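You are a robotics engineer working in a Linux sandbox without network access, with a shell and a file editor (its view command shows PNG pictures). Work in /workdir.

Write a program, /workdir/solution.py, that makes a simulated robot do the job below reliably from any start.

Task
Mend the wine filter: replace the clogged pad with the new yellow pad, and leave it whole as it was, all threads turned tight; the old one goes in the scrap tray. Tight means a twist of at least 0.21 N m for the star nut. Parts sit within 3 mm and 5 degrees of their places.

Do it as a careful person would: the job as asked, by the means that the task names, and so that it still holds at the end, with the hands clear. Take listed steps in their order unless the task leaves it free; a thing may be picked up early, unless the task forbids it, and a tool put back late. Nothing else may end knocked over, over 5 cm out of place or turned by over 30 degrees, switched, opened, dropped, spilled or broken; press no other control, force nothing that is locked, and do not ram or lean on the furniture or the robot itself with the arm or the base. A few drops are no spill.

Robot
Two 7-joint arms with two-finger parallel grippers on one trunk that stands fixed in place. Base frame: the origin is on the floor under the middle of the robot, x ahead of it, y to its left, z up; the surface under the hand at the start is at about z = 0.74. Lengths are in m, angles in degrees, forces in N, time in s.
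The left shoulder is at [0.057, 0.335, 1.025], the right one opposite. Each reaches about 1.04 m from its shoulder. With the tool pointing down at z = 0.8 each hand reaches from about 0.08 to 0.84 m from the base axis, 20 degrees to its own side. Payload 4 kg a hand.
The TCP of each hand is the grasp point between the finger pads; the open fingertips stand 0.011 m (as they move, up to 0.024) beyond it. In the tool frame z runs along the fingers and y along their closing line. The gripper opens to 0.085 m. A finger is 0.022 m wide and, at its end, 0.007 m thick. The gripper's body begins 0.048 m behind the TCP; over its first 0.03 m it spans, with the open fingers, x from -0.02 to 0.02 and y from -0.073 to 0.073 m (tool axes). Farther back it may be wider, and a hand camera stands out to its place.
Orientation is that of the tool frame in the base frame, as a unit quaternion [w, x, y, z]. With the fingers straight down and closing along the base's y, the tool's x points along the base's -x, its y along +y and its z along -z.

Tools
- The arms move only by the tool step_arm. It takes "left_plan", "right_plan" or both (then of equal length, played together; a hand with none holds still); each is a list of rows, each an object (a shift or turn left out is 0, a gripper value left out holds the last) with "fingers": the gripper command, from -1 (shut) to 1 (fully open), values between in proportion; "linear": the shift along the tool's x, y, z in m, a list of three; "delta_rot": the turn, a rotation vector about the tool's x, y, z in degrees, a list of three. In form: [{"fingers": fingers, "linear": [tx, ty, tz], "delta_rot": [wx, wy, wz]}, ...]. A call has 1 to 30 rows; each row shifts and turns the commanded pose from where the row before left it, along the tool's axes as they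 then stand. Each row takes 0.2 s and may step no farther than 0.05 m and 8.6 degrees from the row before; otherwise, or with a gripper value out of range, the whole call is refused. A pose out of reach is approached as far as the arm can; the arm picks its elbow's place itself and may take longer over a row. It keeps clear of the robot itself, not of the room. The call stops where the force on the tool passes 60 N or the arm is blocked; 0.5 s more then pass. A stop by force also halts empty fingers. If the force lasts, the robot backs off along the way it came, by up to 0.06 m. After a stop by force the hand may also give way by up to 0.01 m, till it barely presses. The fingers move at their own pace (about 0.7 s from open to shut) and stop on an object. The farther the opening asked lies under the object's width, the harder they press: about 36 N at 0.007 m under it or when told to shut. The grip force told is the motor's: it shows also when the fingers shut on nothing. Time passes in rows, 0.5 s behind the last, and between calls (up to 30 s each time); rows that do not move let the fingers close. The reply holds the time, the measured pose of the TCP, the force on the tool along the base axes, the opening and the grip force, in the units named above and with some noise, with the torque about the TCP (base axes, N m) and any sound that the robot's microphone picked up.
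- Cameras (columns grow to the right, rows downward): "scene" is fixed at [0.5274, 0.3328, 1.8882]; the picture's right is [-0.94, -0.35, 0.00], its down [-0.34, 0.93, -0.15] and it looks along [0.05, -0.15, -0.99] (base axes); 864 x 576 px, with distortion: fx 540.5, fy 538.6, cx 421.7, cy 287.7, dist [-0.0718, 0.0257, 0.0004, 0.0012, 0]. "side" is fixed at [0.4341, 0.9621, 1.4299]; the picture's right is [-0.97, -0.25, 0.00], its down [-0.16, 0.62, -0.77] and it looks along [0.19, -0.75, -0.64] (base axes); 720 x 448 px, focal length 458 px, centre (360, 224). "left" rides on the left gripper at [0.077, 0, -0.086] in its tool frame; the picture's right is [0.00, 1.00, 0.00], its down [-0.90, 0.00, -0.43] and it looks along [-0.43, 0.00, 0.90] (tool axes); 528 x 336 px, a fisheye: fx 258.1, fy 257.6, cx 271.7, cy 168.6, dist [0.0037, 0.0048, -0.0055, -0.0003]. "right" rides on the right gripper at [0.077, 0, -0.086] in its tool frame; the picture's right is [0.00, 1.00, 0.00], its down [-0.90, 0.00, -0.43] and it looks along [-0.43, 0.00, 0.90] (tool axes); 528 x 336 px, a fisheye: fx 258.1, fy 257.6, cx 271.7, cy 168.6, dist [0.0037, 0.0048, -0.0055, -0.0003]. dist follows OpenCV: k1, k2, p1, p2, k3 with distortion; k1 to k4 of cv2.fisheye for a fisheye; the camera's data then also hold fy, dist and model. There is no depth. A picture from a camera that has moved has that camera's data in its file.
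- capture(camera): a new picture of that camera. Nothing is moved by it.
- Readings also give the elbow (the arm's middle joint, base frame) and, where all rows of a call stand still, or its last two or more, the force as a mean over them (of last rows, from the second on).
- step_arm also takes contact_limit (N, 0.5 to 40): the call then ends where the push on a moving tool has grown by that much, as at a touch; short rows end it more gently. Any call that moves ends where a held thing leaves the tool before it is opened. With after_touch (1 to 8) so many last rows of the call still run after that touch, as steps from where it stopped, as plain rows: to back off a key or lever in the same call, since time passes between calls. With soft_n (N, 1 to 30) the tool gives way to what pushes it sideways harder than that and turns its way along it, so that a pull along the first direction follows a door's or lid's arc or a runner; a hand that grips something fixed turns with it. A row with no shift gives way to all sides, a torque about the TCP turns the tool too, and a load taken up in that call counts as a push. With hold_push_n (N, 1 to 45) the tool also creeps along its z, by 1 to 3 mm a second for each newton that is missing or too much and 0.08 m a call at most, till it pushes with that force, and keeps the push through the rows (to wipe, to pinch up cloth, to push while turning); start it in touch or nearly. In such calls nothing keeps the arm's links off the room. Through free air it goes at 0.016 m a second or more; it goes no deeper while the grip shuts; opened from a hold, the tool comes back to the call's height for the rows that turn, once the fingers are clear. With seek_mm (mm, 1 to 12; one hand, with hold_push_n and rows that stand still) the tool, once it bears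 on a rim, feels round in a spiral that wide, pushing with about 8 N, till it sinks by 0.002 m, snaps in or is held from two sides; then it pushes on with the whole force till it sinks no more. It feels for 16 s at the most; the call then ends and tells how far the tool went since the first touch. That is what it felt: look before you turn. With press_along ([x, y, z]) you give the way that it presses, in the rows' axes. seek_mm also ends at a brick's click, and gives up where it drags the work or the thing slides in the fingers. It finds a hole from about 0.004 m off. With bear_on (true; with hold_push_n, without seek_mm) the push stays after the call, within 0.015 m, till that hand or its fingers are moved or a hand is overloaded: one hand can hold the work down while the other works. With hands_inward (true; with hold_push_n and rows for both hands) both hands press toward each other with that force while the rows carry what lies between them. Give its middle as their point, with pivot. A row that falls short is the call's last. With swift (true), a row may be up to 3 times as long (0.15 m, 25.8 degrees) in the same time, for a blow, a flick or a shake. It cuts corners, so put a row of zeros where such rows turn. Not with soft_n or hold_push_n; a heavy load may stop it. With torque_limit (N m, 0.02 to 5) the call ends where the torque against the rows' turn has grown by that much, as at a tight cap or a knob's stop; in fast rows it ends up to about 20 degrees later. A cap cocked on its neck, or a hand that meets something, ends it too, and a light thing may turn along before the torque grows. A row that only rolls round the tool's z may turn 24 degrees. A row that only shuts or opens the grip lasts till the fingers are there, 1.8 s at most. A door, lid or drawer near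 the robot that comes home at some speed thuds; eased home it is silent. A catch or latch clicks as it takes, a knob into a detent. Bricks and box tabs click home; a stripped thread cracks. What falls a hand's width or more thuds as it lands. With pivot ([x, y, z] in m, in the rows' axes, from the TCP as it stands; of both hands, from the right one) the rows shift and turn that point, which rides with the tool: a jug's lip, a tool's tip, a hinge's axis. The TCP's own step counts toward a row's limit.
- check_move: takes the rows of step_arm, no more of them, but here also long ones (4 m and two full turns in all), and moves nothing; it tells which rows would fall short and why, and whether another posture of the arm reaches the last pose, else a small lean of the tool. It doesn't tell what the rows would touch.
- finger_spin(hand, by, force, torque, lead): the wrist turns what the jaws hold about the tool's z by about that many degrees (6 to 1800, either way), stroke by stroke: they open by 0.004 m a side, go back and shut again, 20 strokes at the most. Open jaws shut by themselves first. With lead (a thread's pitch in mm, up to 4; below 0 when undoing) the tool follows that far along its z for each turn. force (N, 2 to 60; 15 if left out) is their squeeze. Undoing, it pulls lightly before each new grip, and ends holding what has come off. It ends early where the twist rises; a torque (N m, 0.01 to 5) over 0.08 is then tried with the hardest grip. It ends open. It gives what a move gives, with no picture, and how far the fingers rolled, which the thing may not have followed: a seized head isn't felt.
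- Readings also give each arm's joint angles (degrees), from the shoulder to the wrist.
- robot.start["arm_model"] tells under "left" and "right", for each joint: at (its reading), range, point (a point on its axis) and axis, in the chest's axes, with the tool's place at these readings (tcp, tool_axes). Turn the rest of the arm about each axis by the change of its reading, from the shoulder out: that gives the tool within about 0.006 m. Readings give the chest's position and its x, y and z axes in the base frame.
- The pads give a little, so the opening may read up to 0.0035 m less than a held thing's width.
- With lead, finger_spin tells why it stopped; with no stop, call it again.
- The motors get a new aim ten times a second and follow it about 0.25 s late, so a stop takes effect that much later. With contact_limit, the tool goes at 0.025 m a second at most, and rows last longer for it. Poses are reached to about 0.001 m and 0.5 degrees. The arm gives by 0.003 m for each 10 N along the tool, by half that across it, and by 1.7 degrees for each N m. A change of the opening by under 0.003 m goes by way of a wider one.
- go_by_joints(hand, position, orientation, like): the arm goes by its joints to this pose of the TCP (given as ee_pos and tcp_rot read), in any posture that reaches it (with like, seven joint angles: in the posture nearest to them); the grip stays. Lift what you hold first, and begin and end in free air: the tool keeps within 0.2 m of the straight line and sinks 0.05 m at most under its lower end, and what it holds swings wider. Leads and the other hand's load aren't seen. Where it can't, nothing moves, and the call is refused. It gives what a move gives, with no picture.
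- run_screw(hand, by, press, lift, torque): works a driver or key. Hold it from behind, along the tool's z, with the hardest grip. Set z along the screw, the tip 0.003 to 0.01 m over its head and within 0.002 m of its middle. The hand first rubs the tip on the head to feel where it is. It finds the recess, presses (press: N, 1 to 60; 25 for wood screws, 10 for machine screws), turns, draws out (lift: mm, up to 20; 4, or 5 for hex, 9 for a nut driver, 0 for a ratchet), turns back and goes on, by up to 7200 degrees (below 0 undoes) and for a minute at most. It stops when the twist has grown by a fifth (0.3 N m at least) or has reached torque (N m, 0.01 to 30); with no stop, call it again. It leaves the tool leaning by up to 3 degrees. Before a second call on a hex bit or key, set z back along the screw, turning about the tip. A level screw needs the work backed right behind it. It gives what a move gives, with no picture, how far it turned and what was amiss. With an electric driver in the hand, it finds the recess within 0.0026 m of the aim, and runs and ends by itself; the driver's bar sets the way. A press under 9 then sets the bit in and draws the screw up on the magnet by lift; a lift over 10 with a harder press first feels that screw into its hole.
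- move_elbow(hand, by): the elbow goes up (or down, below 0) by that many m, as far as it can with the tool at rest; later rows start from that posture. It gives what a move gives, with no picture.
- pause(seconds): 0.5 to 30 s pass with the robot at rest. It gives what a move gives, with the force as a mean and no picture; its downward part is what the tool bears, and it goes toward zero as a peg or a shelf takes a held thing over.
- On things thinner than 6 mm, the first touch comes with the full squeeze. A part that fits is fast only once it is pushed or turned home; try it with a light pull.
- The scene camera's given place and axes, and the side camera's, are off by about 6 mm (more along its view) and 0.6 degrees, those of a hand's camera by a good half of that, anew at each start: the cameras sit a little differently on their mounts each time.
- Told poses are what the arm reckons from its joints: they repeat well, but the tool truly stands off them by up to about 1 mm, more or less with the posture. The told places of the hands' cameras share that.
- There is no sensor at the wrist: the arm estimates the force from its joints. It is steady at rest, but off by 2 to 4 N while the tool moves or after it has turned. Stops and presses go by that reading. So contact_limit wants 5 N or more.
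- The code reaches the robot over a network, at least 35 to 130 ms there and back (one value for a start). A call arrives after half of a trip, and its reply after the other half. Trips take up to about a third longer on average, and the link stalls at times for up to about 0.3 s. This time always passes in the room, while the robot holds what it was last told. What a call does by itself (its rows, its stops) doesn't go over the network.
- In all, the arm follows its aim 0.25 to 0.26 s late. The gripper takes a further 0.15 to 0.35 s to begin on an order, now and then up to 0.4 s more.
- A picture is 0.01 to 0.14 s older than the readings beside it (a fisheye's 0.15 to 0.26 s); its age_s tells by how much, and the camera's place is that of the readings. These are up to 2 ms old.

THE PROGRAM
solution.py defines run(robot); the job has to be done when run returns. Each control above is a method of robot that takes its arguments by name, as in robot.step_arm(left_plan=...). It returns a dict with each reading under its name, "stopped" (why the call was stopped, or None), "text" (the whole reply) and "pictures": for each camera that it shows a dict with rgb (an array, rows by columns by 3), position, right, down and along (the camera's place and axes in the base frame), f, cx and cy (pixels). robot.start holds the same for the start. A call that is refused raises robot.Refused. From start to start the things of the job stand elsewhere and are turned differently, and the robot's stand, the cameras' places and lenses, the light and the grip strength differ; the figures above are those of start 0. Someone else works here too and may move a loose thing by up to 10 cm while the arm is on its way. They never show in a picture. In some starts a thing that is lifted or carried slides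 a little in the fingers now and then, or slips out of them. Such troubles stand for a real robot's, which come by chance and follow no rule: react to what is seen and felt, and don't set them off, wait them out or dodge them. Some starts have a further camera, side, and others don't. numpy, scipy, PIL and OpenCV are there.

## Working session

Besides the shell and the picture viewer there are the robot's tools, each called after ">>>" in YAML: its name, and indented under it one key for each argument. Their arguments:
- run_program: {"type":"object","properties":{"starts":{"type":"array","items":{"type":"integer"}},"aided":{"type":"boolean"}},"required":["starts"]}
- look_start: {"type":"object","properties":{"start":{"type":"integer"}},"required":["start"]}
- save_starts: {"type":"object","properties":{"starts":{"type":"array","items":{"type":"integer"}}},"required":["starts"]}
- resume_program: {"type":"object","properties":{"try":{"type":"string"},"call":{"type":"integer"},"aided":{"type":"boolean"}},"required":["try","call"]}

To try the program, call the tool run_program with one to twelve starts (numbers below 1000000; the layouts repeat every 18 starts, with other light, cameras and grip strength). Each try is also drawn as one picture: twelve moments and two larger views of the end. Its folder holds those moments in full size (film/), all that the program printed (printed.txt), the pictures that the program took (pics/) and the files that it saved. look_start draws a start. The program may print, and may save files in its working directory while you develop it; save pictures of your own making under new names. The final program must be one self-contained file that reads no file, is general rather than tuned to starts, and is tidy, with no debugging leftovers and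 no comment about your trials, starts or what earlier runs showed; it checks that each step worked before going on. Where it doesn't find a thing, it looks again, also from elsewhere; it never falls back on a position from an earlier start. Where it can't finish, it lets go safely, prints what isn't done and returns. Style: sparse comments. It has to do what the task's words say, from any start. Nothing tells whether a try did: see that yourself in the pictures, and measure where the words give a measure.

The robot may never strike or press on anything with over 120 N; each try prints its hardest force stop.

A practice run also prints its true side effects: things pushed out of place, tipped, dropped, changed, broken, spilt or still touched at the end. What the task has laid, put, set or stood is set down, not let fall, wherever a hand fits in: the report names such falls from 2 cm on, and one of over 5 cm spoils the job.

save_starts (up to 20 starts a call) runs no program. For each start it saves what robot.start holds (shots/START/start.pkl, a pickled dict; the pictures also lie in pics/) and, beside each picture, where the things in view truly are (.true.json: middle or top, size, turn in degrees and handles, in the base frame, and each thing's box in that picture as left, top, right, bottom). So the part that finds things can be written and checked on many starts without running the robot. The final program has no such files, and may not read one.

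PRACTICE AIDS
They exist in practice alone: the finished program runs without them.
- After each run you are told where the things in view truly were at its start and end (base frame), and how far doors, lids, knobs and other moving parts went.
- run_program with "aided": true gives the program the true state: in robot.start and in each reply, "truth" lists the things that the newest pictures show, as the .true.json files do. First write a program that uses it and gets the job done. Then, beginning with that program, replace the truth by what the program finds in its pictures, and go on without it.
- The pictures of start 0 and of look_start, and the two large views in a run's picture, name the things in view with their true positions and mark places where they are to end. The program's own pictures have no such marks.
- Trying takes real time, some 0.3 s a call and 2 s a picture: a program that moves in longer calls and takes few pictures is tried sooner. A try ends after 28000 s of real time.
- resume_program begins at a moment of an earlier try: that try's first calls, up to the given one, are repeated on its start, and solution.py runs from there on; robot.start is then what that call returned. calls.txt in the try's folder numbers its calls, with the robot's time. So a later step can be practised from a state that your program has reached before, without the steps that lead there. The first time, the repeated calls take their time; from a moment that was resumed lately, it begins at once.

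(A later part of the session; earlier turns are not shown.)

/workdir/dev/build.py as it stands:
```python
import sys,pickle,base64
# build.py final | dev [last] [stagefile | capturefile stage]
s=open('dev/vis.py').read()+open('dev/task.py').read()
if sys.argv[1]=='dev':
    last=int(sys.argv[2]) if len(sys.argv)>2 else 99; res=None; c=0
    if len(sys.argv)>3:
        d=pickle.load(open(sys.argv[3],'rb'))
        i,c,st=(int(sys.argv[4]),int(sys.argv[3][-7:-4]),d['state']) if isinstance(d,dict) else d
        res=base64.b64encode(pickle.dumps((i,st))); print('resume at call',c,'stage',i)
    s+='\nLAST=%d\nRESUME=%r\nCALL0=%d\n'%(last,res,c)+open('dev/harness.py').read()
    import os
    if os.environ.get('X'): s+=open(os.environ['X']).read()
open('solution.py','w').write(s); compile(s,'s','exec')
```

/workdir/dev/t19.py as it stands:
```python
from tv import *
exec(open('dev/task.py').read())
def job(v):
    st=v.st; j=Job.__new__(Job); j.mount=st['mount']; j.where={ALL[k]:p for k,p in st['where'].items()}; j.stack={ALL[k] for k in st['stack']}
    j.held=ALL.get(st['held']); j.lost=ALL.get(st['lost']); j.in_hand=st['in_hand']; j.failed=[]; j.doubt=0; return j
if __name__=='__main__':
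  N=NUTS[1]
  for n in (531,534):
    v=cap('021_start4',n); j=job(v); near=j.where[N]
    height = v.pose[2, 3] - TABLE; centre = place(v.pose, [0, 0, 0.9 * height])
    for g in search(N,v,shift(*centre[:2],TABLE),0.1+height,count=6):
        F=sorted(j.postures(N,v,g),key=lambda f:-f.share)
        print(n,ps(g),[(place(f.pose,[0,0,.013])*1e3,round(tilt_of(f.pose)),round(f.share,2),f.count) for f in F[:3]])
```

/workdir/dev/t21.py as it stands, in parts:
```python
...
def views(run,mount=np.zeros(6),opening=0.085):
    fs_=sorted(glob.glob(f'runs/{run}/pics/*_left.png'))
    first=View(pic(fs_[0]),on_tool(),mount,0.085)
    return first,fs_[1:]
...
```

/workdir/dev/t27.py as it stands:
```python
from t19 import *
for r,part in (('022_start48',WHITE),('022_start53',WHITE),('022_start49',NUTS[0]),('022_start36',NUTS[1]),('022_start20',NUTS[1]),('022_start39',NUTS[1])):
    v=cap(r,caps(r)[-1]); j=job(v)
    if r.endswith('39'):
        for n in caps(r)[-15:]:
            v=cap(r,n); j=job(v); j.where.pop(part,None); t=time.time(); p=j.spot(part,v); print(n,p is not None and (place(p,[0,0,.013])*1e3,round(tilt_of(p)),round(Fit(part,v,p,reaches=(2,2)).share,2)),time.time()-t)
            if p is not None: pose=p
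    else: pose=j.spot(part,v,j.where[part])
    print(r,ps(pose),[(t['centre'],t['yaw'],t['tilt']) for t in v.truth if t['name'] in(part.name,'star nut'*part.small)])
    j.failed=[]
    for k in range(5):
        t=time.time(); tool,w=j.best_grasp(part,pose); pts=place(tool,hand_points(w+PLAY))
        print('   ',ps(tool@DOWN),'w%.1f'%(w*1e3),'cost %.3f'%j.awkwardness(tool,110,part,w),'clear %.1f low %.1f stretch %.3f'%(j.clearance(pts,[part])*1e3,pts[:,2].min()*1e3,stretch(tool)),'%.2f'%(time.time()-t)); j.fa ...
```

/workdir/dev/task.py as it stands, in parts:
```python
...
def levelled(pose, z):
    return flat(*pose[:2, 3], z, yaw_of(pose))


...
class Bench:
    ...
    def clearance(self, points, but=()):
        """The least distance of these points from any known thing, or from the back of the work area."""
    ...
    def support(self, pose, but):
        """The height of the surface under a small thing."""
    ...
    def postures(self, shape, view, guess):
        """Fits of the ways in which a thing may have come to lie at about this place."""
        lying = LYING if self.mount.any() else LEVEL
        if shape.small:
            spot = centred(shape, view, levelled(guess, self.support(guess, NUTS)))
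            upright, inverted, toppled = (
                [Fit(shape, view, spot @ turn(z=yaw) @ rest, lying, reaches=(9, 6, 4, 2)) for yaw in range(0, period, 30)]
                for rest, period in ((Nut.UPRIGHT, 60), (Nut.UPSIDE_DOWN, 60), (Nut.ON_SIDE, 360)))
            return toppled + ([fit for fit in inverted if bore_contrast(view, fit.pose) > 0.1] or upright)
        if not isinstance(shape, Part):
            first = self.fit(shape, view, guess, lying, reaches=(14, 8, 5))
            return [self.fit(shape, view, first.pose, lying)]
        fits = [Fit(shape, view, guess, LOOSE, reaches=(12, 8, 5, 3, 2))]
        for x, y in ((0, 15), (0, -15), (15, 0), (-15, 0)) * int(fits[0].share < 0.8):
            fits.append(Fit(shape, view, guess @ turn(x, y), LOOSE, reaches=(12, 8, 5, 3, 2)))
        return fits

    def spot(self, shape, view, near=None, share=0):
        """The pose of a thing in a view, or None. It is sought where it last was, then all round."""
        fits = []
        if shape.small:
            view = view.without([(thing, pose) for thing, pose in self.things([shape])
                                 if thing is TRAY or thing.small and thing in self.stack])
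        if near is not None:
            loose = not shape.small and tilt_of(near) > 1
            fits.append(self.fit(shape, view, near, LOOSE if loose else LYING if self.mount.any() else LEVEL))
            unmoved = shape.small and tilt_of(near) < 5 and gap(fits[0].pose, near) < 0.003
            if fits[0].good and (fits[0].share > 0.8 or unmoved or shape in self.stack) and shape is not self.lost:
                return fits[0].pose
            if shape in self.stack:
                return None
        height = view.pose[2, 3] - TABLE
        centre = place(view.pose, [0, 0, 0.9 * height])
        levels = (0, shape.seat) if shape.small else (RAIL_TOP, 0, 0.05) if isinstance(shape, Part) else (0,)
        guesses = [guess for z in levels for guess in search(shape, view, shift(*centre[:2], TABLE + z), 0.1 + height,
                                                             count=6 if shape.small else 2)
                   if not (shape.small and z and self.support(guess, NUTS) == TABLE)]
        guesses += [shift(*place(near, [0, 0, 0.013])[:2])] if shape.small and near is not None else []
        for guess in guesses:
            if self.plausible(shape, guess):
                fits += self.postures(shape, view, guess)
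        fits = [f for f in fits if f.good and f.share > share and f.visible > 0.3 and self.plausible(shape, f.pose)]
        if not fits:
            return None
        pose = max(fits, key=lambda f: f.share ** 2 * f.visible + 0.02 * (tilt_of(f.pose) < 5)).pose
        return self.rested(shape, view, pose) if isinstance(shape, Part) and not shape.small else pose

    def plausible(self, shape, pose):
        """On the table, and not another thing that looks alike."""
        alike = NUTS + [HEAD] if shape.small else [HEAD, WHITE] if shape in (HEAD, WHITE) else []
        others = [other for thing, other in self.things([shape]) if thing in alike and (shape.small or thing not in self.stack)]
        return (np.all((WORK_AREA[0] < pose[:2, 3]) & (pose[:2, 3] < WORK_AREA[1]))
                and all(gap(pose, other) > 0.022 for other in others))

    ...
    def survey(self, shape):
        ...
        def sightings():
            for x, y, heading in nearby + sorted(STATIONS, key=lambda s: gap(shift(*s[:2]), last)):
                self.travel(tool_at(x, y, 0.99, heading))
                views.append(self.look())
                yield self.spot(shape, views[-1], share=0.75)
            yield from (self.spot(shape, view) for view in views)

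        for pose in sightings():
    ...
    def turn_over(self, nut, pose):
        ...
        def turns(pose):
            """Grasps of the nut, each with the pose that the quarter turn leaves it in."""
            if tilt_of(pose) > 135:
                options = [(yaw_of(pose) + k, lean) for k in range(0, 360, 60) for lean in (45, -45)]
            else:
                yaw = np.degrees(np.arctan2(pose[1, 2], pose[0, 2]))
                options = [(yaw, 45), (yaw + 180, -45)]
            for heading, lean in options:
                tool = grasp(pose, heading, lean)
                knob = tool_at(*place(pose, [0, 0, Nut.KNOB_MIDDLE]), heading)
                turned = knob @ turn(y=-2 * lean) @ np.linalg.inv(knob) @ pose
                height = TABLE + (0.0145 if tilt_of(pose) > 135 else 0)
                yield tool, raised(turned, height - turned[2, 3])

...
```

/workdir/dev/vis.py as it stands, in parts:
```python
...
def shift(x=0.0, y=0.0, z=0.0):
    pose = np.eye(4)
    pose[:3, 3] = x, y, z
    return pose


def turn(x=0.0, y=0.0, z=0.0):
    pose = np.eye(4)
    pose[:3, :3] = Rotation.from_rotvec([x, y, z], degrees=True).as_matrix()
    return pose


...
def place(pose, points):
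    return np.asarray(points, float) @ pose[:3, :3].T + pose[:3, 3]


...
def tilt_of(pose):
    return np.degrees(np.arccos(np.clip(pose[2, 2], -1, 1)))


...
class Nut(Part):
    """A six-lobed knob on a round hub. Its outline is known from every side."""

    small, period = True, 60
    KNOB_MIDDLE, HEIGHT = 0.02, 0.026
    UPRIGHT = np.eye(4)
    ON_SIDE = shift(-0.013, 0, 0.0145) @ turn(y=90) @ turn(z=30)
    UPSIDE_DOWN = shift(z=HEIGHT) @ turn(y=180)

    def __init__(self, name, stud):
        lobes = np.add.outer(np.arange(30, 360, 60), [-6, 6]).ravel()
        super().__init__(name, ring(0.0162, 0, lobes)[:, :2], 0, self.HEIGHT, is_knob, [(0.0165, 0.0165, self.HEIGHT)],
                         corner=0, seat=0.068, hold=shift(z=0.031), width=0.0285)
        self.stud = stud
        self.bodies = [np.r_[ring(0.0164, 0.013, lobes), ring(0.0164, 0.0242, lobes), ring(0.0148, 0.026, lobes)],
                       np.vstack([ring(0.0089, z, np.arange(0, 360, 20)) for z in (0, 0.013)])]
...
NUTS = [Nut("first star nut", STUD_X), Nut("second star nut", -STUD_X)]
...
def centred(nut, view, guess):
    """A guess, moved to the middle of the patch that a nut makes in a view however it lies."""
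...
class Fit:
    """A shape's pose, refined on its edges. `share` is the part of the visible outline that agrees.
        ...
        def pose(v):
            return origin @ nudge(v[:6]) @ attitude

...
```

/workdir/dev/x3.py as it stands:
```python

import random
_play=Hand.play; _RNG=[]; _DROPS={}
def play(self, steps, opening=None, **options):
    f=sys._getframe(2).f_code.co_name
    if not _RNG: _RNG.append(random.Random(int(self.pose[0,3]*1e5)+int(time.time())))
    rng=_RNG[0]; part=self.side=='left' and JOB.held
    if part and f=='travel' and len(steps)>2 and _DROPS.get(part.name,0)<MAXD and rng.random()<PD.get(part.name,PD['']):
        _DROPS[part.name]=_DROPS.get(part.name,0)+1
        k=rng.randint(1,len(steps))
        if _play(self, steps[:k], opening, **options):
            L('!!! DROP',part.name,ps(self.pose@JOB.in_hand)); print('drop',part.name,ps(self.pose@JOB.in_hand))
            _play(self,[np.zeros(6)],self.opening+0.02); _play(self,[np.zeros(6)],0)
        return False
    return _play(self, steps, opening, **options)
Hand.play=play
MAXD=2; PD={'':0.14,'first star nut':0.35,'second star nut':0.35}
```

View /workdir/pics/m.png

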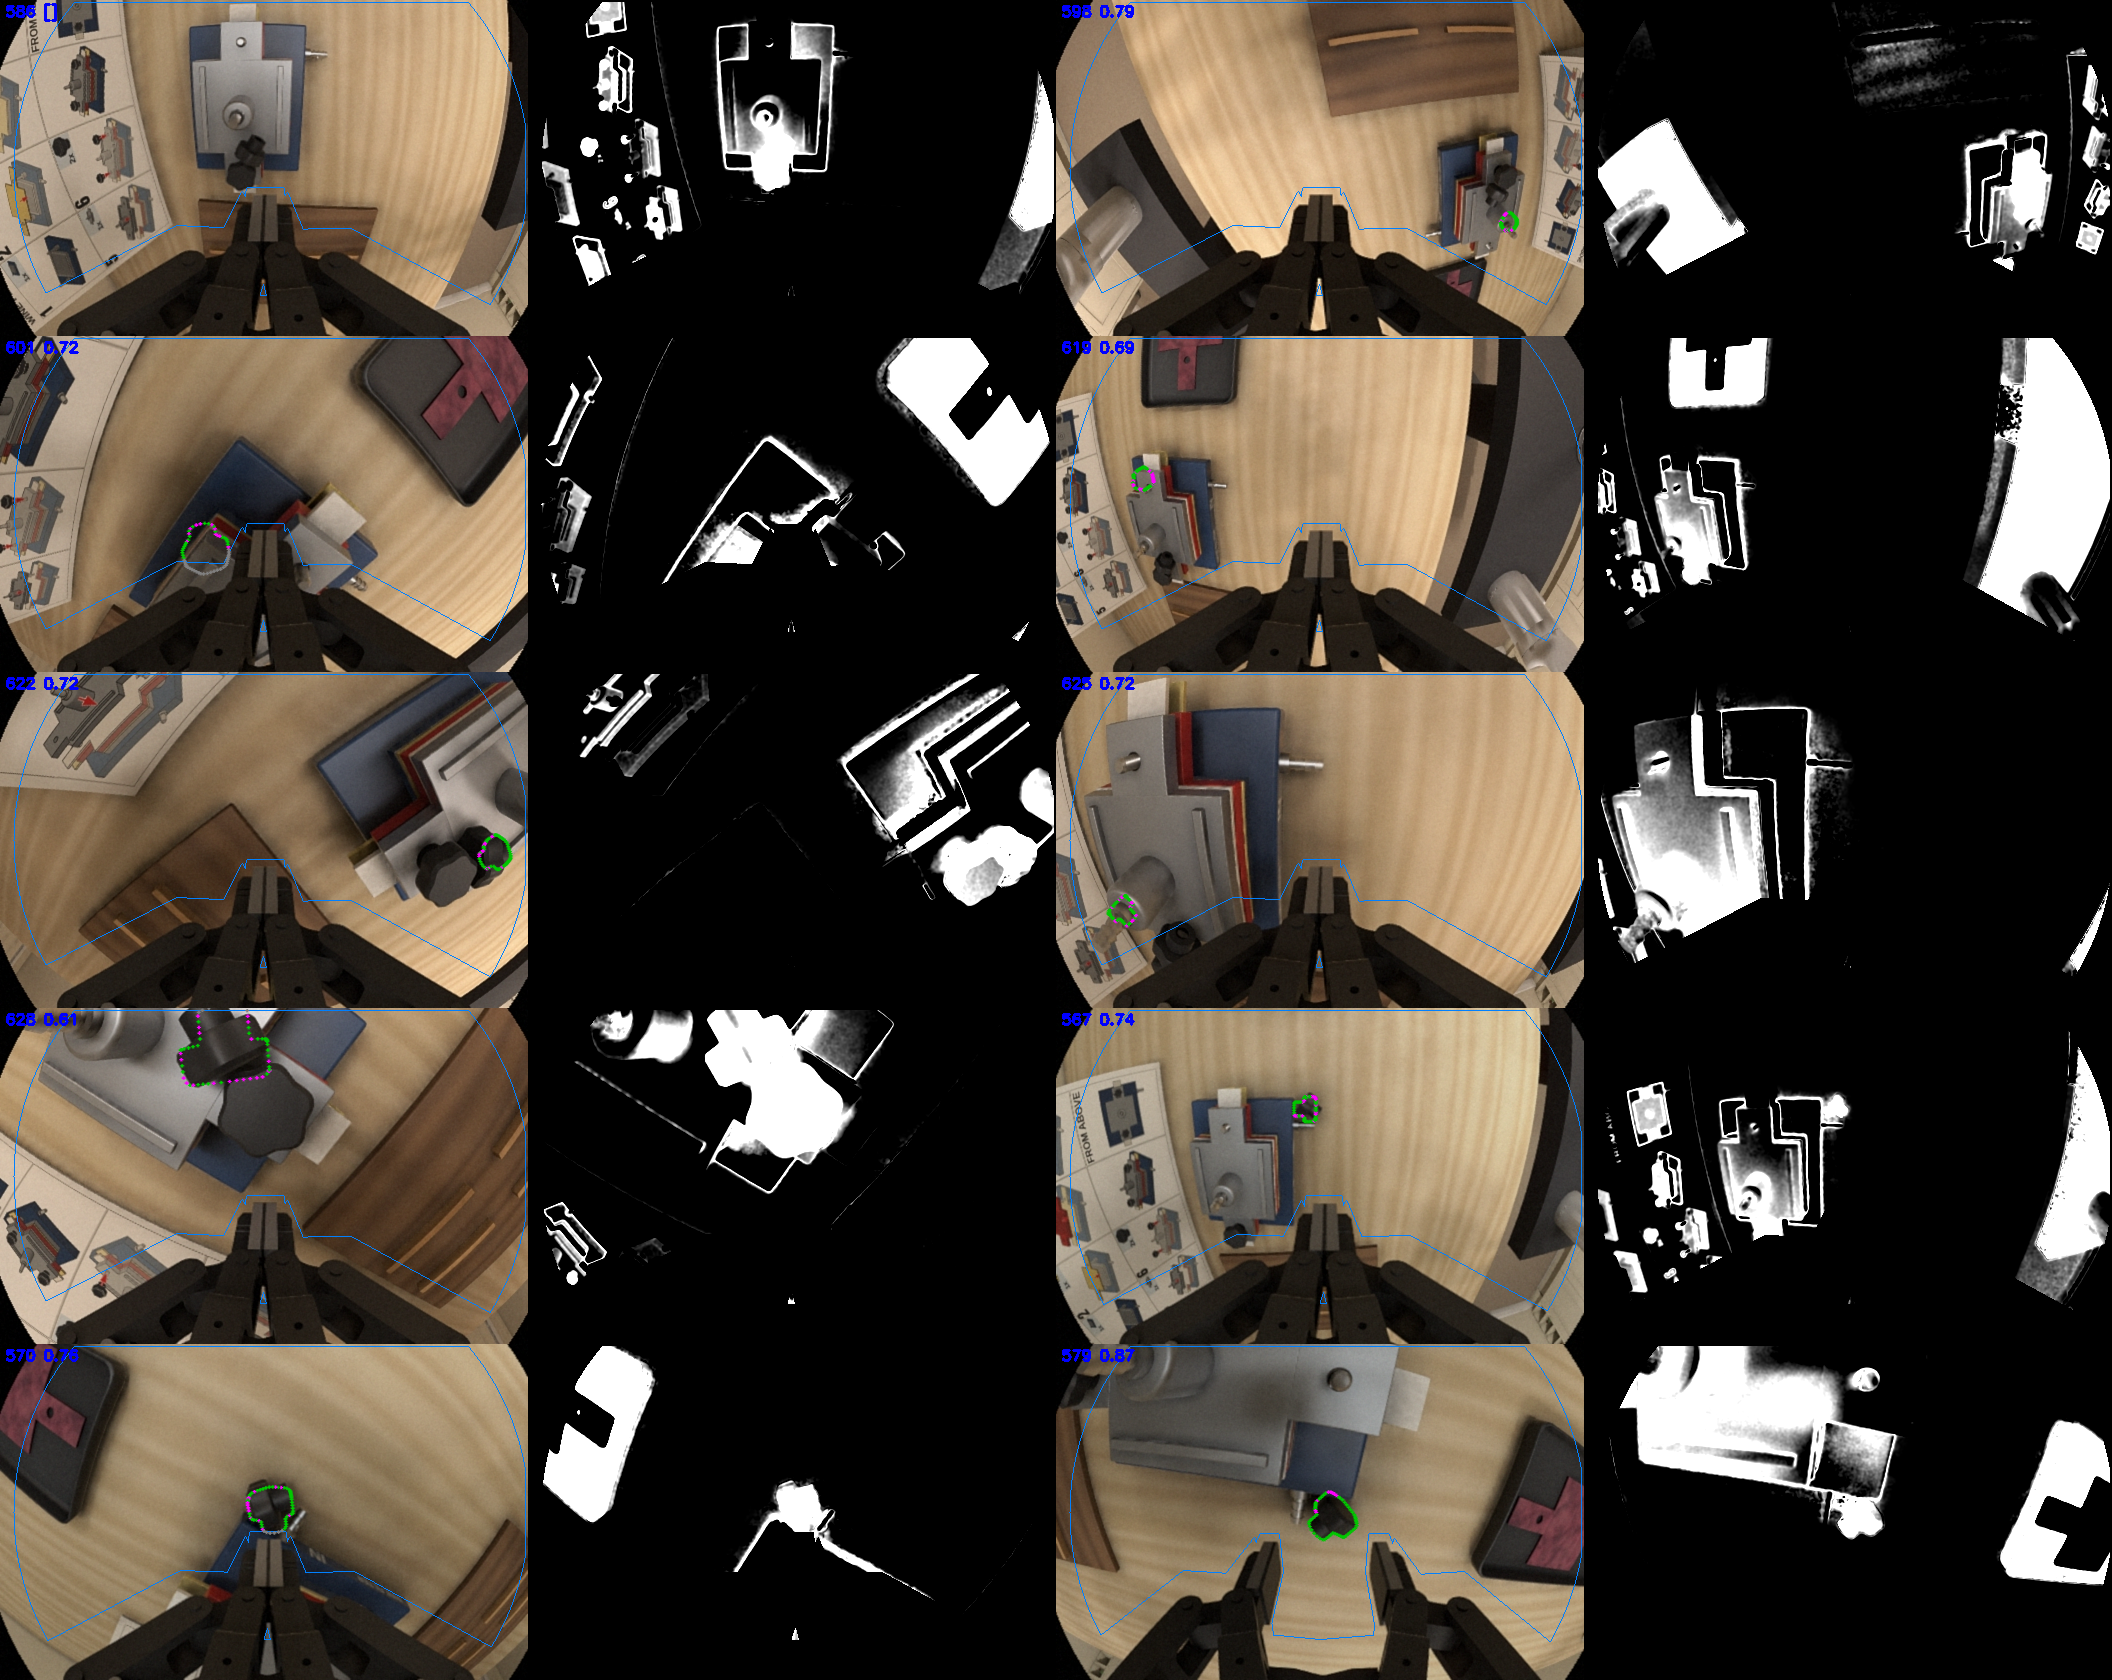

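```bash
cd /workdir && python3 - <<'E'
def sub(f, pairs):
    s=open(f).read()
    for a,b in pairs:
        assert s.count(a)==1,(s.count(a),a)
        s=s.replace(a,b)
    open(f,'w').write(s)
sub('dev/task.py',[
("            if self.plausible(shape, guess):","            if self.plausible(shape, view, guess):"),
("and self.plausible(shape, f.pose)]","and self.plausible(shape, view, f.pose)]"),
('''    def plausible(self, shape, pose):
        """On the table, and not another thing that looks alike."""
''','''    def plausible(self, shape, view, pose):
        """On the table, in sight, and not another thing that looks alike."""
        if shape.small:
            sight = np.linspace(place(pose, [0, 0, 0.013]) + [0, 0, 0.013], view.pose[:3, 3], 40)
            if self.clearance(sight, [shape]) < -0.003:
                return False
'''),
("""                yield self.spot(shape, views[-1], share=0.75)
            yield from (self.spot(shape, view) for view in views)
""","""                yield self.spot(shape, views[-1], share=0.85 if shape.small else 0.75)
            yield from (self.spot(shape, view, share=share) for share in (0.7, 0) for view in views)
"""),
("""            spot = centred(shape, view, levelled(guess, self.support(guess, NUTS)))
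            upright, inverted, toppled = (
                [Fit(shape, view, spot @ turn(z=yaw) @ rest, lying, reaches=(9, 6, 4, 2)) for yaw in range(0, period, 30)]
""","""            guess = levelled(guess, self.support(guess, NUTS))
            upright, inverted, toppled = (
                [Fit(shape, view, spot @ turn(z=yaw) @ rest, lying, reaches=(9, 6, 4, 2))
                 for spot in (centred(shape, view, guess), guess @ turn(z=15)) for yaw in range(0, period, 30)]
"""),
])
E
python3 dev/t27.py | tail -32 | grep -v "^    "; python3 dev/t20.py '02[012]'; X=dev/x3.py python3 dev/build.py dev 99
```

```text
022_start20 (639.3 -13.7 766.0 | yaw -173.15 rx 0.00 ry 0.00) [([0.415, 0.292, 0.753], 5.0, 0), ([0.641, -0.013, 0.753], 8.0, 180)]
586 False 0.5941250324249268
589 (array([685.86, 189.94, 822.5 ]), 90, np.float64(0.97)) 3.4927456378936768
592 (array([686.31, 188.71, 822.5 ]), 90, np.float64(0.85)) 1.569478988647461
595 False 0.48308706283569336
598 False 0.22889971733093262
601 False 1.3035624027252197
604 False 0.14362406730651855
607 False 1.0112578868865967
610 (array([733.66, 169.05, 822.5 ]), 90, np.float64(0.62)) 0.8776552677154541
613 (array([685.39, 189.58, 822.5 ]), 90, np.float64(0.97)) 3.166449785232544
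616 (array([686.25, 188.7 , 822.5 ]), 90, np.float64(0.83)) 1.4719116687774658
619 (array([725.61,  80.31, 776.5 ]), 90, np.float64(0.69)) 0.8095703125
622 (array([590.07, 145.75, 754.5 ]), 90, np.float64(0.72)) 2.491427183151245
625 (array([800.24, 181.76, 753.  ]), 0, np.float64(0.53)) 1.389937162399292
628 (array([686.48, 193.08, 822.5 ]), 90, np.float64(0.61)) 0.434157133102417
022_start39 (675.5 186.2 822.5 | yaw 122.03 rx 30.00 ry 60.00) [([0.701, 0.218, 0.821], 44.0, 0), ([0.686, 0.19, 0.822], 144.0, 90)]
235
020_start13 205 0 0.39 180 8.60 0.87 0.113325536 5.53
020_start13 403 0 0.18 0 0.61 0.83 0.06361687 12.56
020_start2 202 0 0.41 0 2.33 1.00 0.0960598 5.91
020_start4 185 0 0.38 0 1.22 1.00 0.082511425 8.01
021_start34 212 0 0.40 0 3.10 1.00 0.0044618845 5.33
021_start4 448 0 0.18 0 1.29 0.78 0.06631422 11.03
021_start4 472 90 0.18 90 1.23 0.98 0.13935566 4.64
021_start4 491 90 0.18 90 1.58 0.88 -0.11364937 9.56
021_start4 511 180 0.18 180 1.87 1.00 1.3588333 10.60
021_start4 531 90 0.18 90 1.22 1.00 0.05533862 9.20
021_start4 534 90 0.18 90 1.78 0.97 0.049059868 9.81
022_start20 125 180 0.18 180 1.79 1.00 2.2856965 7.39
022_start36 76 180 0.18 180 0.28 0.98 2.3357596 7.57
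022_start36 113 90 0.19 90 0.61 0.95 -0.34629798 8.41
022_start36 131 90 0.18 90 0.61 1.00 -0.29643273 5.61
022_start36 150 90 0.18 90 0.76 1.00 -0.39867258 8.37
022_start36 533 90 0.17 90 0.74 0.80 0.10808754 11.01
022_start36 570 90 0.18 90 1.07 0.89 -0.11383486 9.64
022_start36 579 90 0.19 90 0.60 0.87 0.15753055 14.50
022_start36 582 90 0.18 90 0.53 0.94 0.13895297 12.52
022_start36 590 90 0.18 90 0.68 0.88 0.076660395 8.74
022_start36 598 90 0.18 90 0.59 0.91 0.15481687 9.94
022_start36 608 90 0.18 90 0.38 0.92 -0.008948326 10.71
022_start36 616 90 0.18 90 0.68 0.92 0.18404806 8.89
022_start36 625 90 0.18 90 0.59 0.89 -0.05546391 9.79
022_start36 633 90 0.18 90 0.55 0.89 0.07564044 7.86
022_start36 641 90 0.18 90 0.50 0.95 0.15726376 9.05
022_start37 243 0 0.39 180 8.35 0.96 0.1306088 3.62
022_start37 414 180 0.18 180 0.46 1.00 2.1236334 5.58
022_start37 414 180 0.18 0 93.42 0.91 2.1236334 4.18
022_start37 437 90 0.18 90 0.79 1.00 -0.425874 5.72
022_start39 220 0 0.39 0 1.63 1.00 0.10587412 5.00
022_start39 375 90 0.35 0 33.62 1.00 -0.25252545 4.24
022_start39 378 90 0.18 90 3.23 0.62 -0.22157621 8.00
022_start39 378 90 0.18 90 301.30 0.79 -0.22157621 5.50
022_start39 397 0 0.18 0 123.39 0.45 -0.04596114 3.11
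022_start39 397 0 0.18 0 26.91 0.67 -0.04596114 4.90
022_start39 419 66 0.30 90 6.34 0.86 0.2491951 6.18
022_start39 479 66 0.19 90 2.76 0.68 0.0032254457 10.51
022_start39 482 66 0.18 90 2.26 0.68 -0.26653385 11.72
022_start39 501 180 0.18 180 0.81 0.91 0.5410694 8.56
022_start39 519 180 0.18 180 0.65 1.00 1.8744767 9.59
022_start39 537 90 0.18 90 0.77 1.00 -0.31745672 8.18
022_start39 554 90 0.18 90 0.53 1.00 -0.2111609 8.57
022_start4 79 90 0.18 90 0.10 0.87 -0.30206352 7.06
022_start4 98 90 0.18 90 1.74 0.92 -0.3141464 8.86
022_start4 584 90 0.18 90 1.15 1.00 -0.2514137 9.00
022_start4 631 180 0.18 180 1.48 0.98 1.9603705 5.44
022_start4 648 90 0.18 90 1.69 1.00 0.14504206 6.94
022_start4 651 90 0.18 90 1.56 1.00 -0.4151597 7.74
022_start4 654 90 0.18 90 1.63 1.00 0.042155266 6.07
022_start4 672 90 0.18 90 0.94 1.00 -0.37301576 9.49
022_start41 225 0 0.41 90 2.45 0.84 0.13335472 4.11
022_start41 349 65 0.18 None None 0 -0.10539663 7.29
022_start41 369 90 0.18 90 0.50 0.98 0.21861112 9.13
022_start41 385 90 0.18 90 1.12 1.00 -0.20547879 7.19
022_start43 207 0 0.42 90 1.61 0.88 0.14901948 3.29
022_start43 415 0 0.41 180 415.15 1.00 0.18443745 9.08
022_start43 452 180 0.18 180 0.65 0.98 0.67199683 7.83
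022_start46 80 90 0.18 90 0.64 0.83 -0.11407864 7.19
022_start46 98 90 0.18 90 0.65 0.91 -0.30194998 6.69
022_start46 182 90 0.18 90 0.50 1.00 -0.010351658 5.85
022_start46 199 90 0.18 90 0.27 1.00 0.0022494793 9.69
022_start46 329 0 0.44 0 0.62 1.00 0.063406944 5.79
022_start48 76 180 0.19 180 1.34 1.00 0.4850098 3.82
022_start48 95 180 0.19 180 0.92 0.81 2.4151359 10.61
022_start48 130 90 0.19 90 1.59 0.94 -0.18262029 7.95
022_start48 133 90 0.19 90 1.61 1.00 -0.4036275 8.29
022_start48 136 90 0.19 90 1.57 0.77 -0.32710743 8.53
022_start48 153 90 0.19 90 1.53 0.92 -0.3276652 6.86
022_start48 170 90 0.19 90 1.03 0.87 -0.29646385 6.08
022_start48 188 90 0.19 90 1.73 0.82 -0.32705402 3.75
022_start48 350 0 0.45 90 2.05 1.00 0.19174618 5.58
022_start50 220 0 0.41 0 1.06 1.00 0.09393507 5.06
022_start50 343 65 0.19 90 2.82 0.66 0.22831535 6.93
022_start50 346 65 0.18 90 3.03 0.61 0.18921745 8.10
022_start50 362 0 0.44 90 0.95 1.00 0.057029486 7.42
022_start50 365 65 0.19 0 4.20 0.64 -0.033588648 6.77
022_start50 368 65 0.19 90 1.88 0.69 -0.061124682 4.01
022_start50 385 90 0.18 90 0.66 1.00 0.014924884 3.86
022_start50 525 180 0.18 180 0.32 1.00 0.9113245 9.31
022_start50 543 90 0.18 90 0.60 0.85 0.13633382 8.58
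time 7.498405565099513
```

```bash
cd /workdir && python3 - <<'E'
def sub(f, pairs):
    s=open(f).read()
    for a,b in pairs:
        assert s.count(a)==1,(s.count(a),a)
        s=s.replace(a,b)
    open(f,'w').write(s)
sub('dev/vis.py',[("    UPSIDE_DOWN = shift(","    LEANING = shift(-0.012, 0, 0.008) @ turn(y=65) @ turn(z=30)\n    UPSIDE_DOWN = shift(")])
sub('dev/task.py',[
("            upright, inverted, toppled = (","            upright, inverted, toppled, leaning = ("),
("(Nut.UPSIDE_DOWN, 60), (Nut.ON_SIDE, 360)))","(Nut.UPSIDE_DOWN, 60), (Nut.ON_SIDE, 360), (Nut.LEANING, 360)))"),
("            return toppled + ([fit","            return toppled + leaning + ([fit"),
("turned = knob @ turn(y=-2 * lean) @","turned = knob @ turn(y=-np.sign(lean) * min(tilt_of(pose), 90)) @"),
("+ 0.02 * (tilt_of(f.pose) < 5)).pose","+ 0.04 * (tilt_of(f.pose) < 5)).pose"),
])
E
python3 dev/t20.py '02[012]' | awk '$3!=$5 || $7<0.8'; X=dev/x3.py python3 dev/build.py dev 99
```

```text
235
020_start13 205 0 0.39 65 6.99 1.00 0.113325536 9.81
021_start4 448 0 0.18 0 1.29 0.78 0.06631422 20.23
022_start37 243 0 0.39 65 6.55 0.98 0.1306088 9.95
022_start37 414 180 0.18 0 93.42 0.91 2.1236334 10.25
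022_start39 375 90 0.35 0 33.62 1.00 -0.25252545 9.61
022_start39 378 90 0.18 90 3.23 0.62 -0.22157621 12.93
022_start39 378 90 0.18 90 301.30 0.79 -0.22157621 10.85
022_start39 397 0 0.18 0 123.39 0.45 -0.04596114 6.02
022_start39 397 0 0.18 0 26.91 0.67 -0.04596114 8.34
022_start39 419 66 0.30 65 2.46 0.98 0.2491951 15.76
022_start39 479 66 0.19 65 0.73 1.00 0.0032254457 19.97
022_start39 482 66 0.18 65 1.02 0.95 -0.26653385 20.74
022_start41 225 0 0.41 65 6.05 1.00 0.13335472 9.51
022_start43 207 0 0.42 65 5.74 0.98 0.14901948 6.69
022_start43 415 0 0.41 65 415.28 0.98 0.18443745 16.74
022_start48 136 90 0.19 90 1.57 0.77 -0.32710743 14.57
022_start48 350 0 0.45 90 2.05 1.00 0.19174618 9.01
022_start50 362 0 0.44 65 262.47 1.00 0.057029486 16.26
time 14.185108281196431
```

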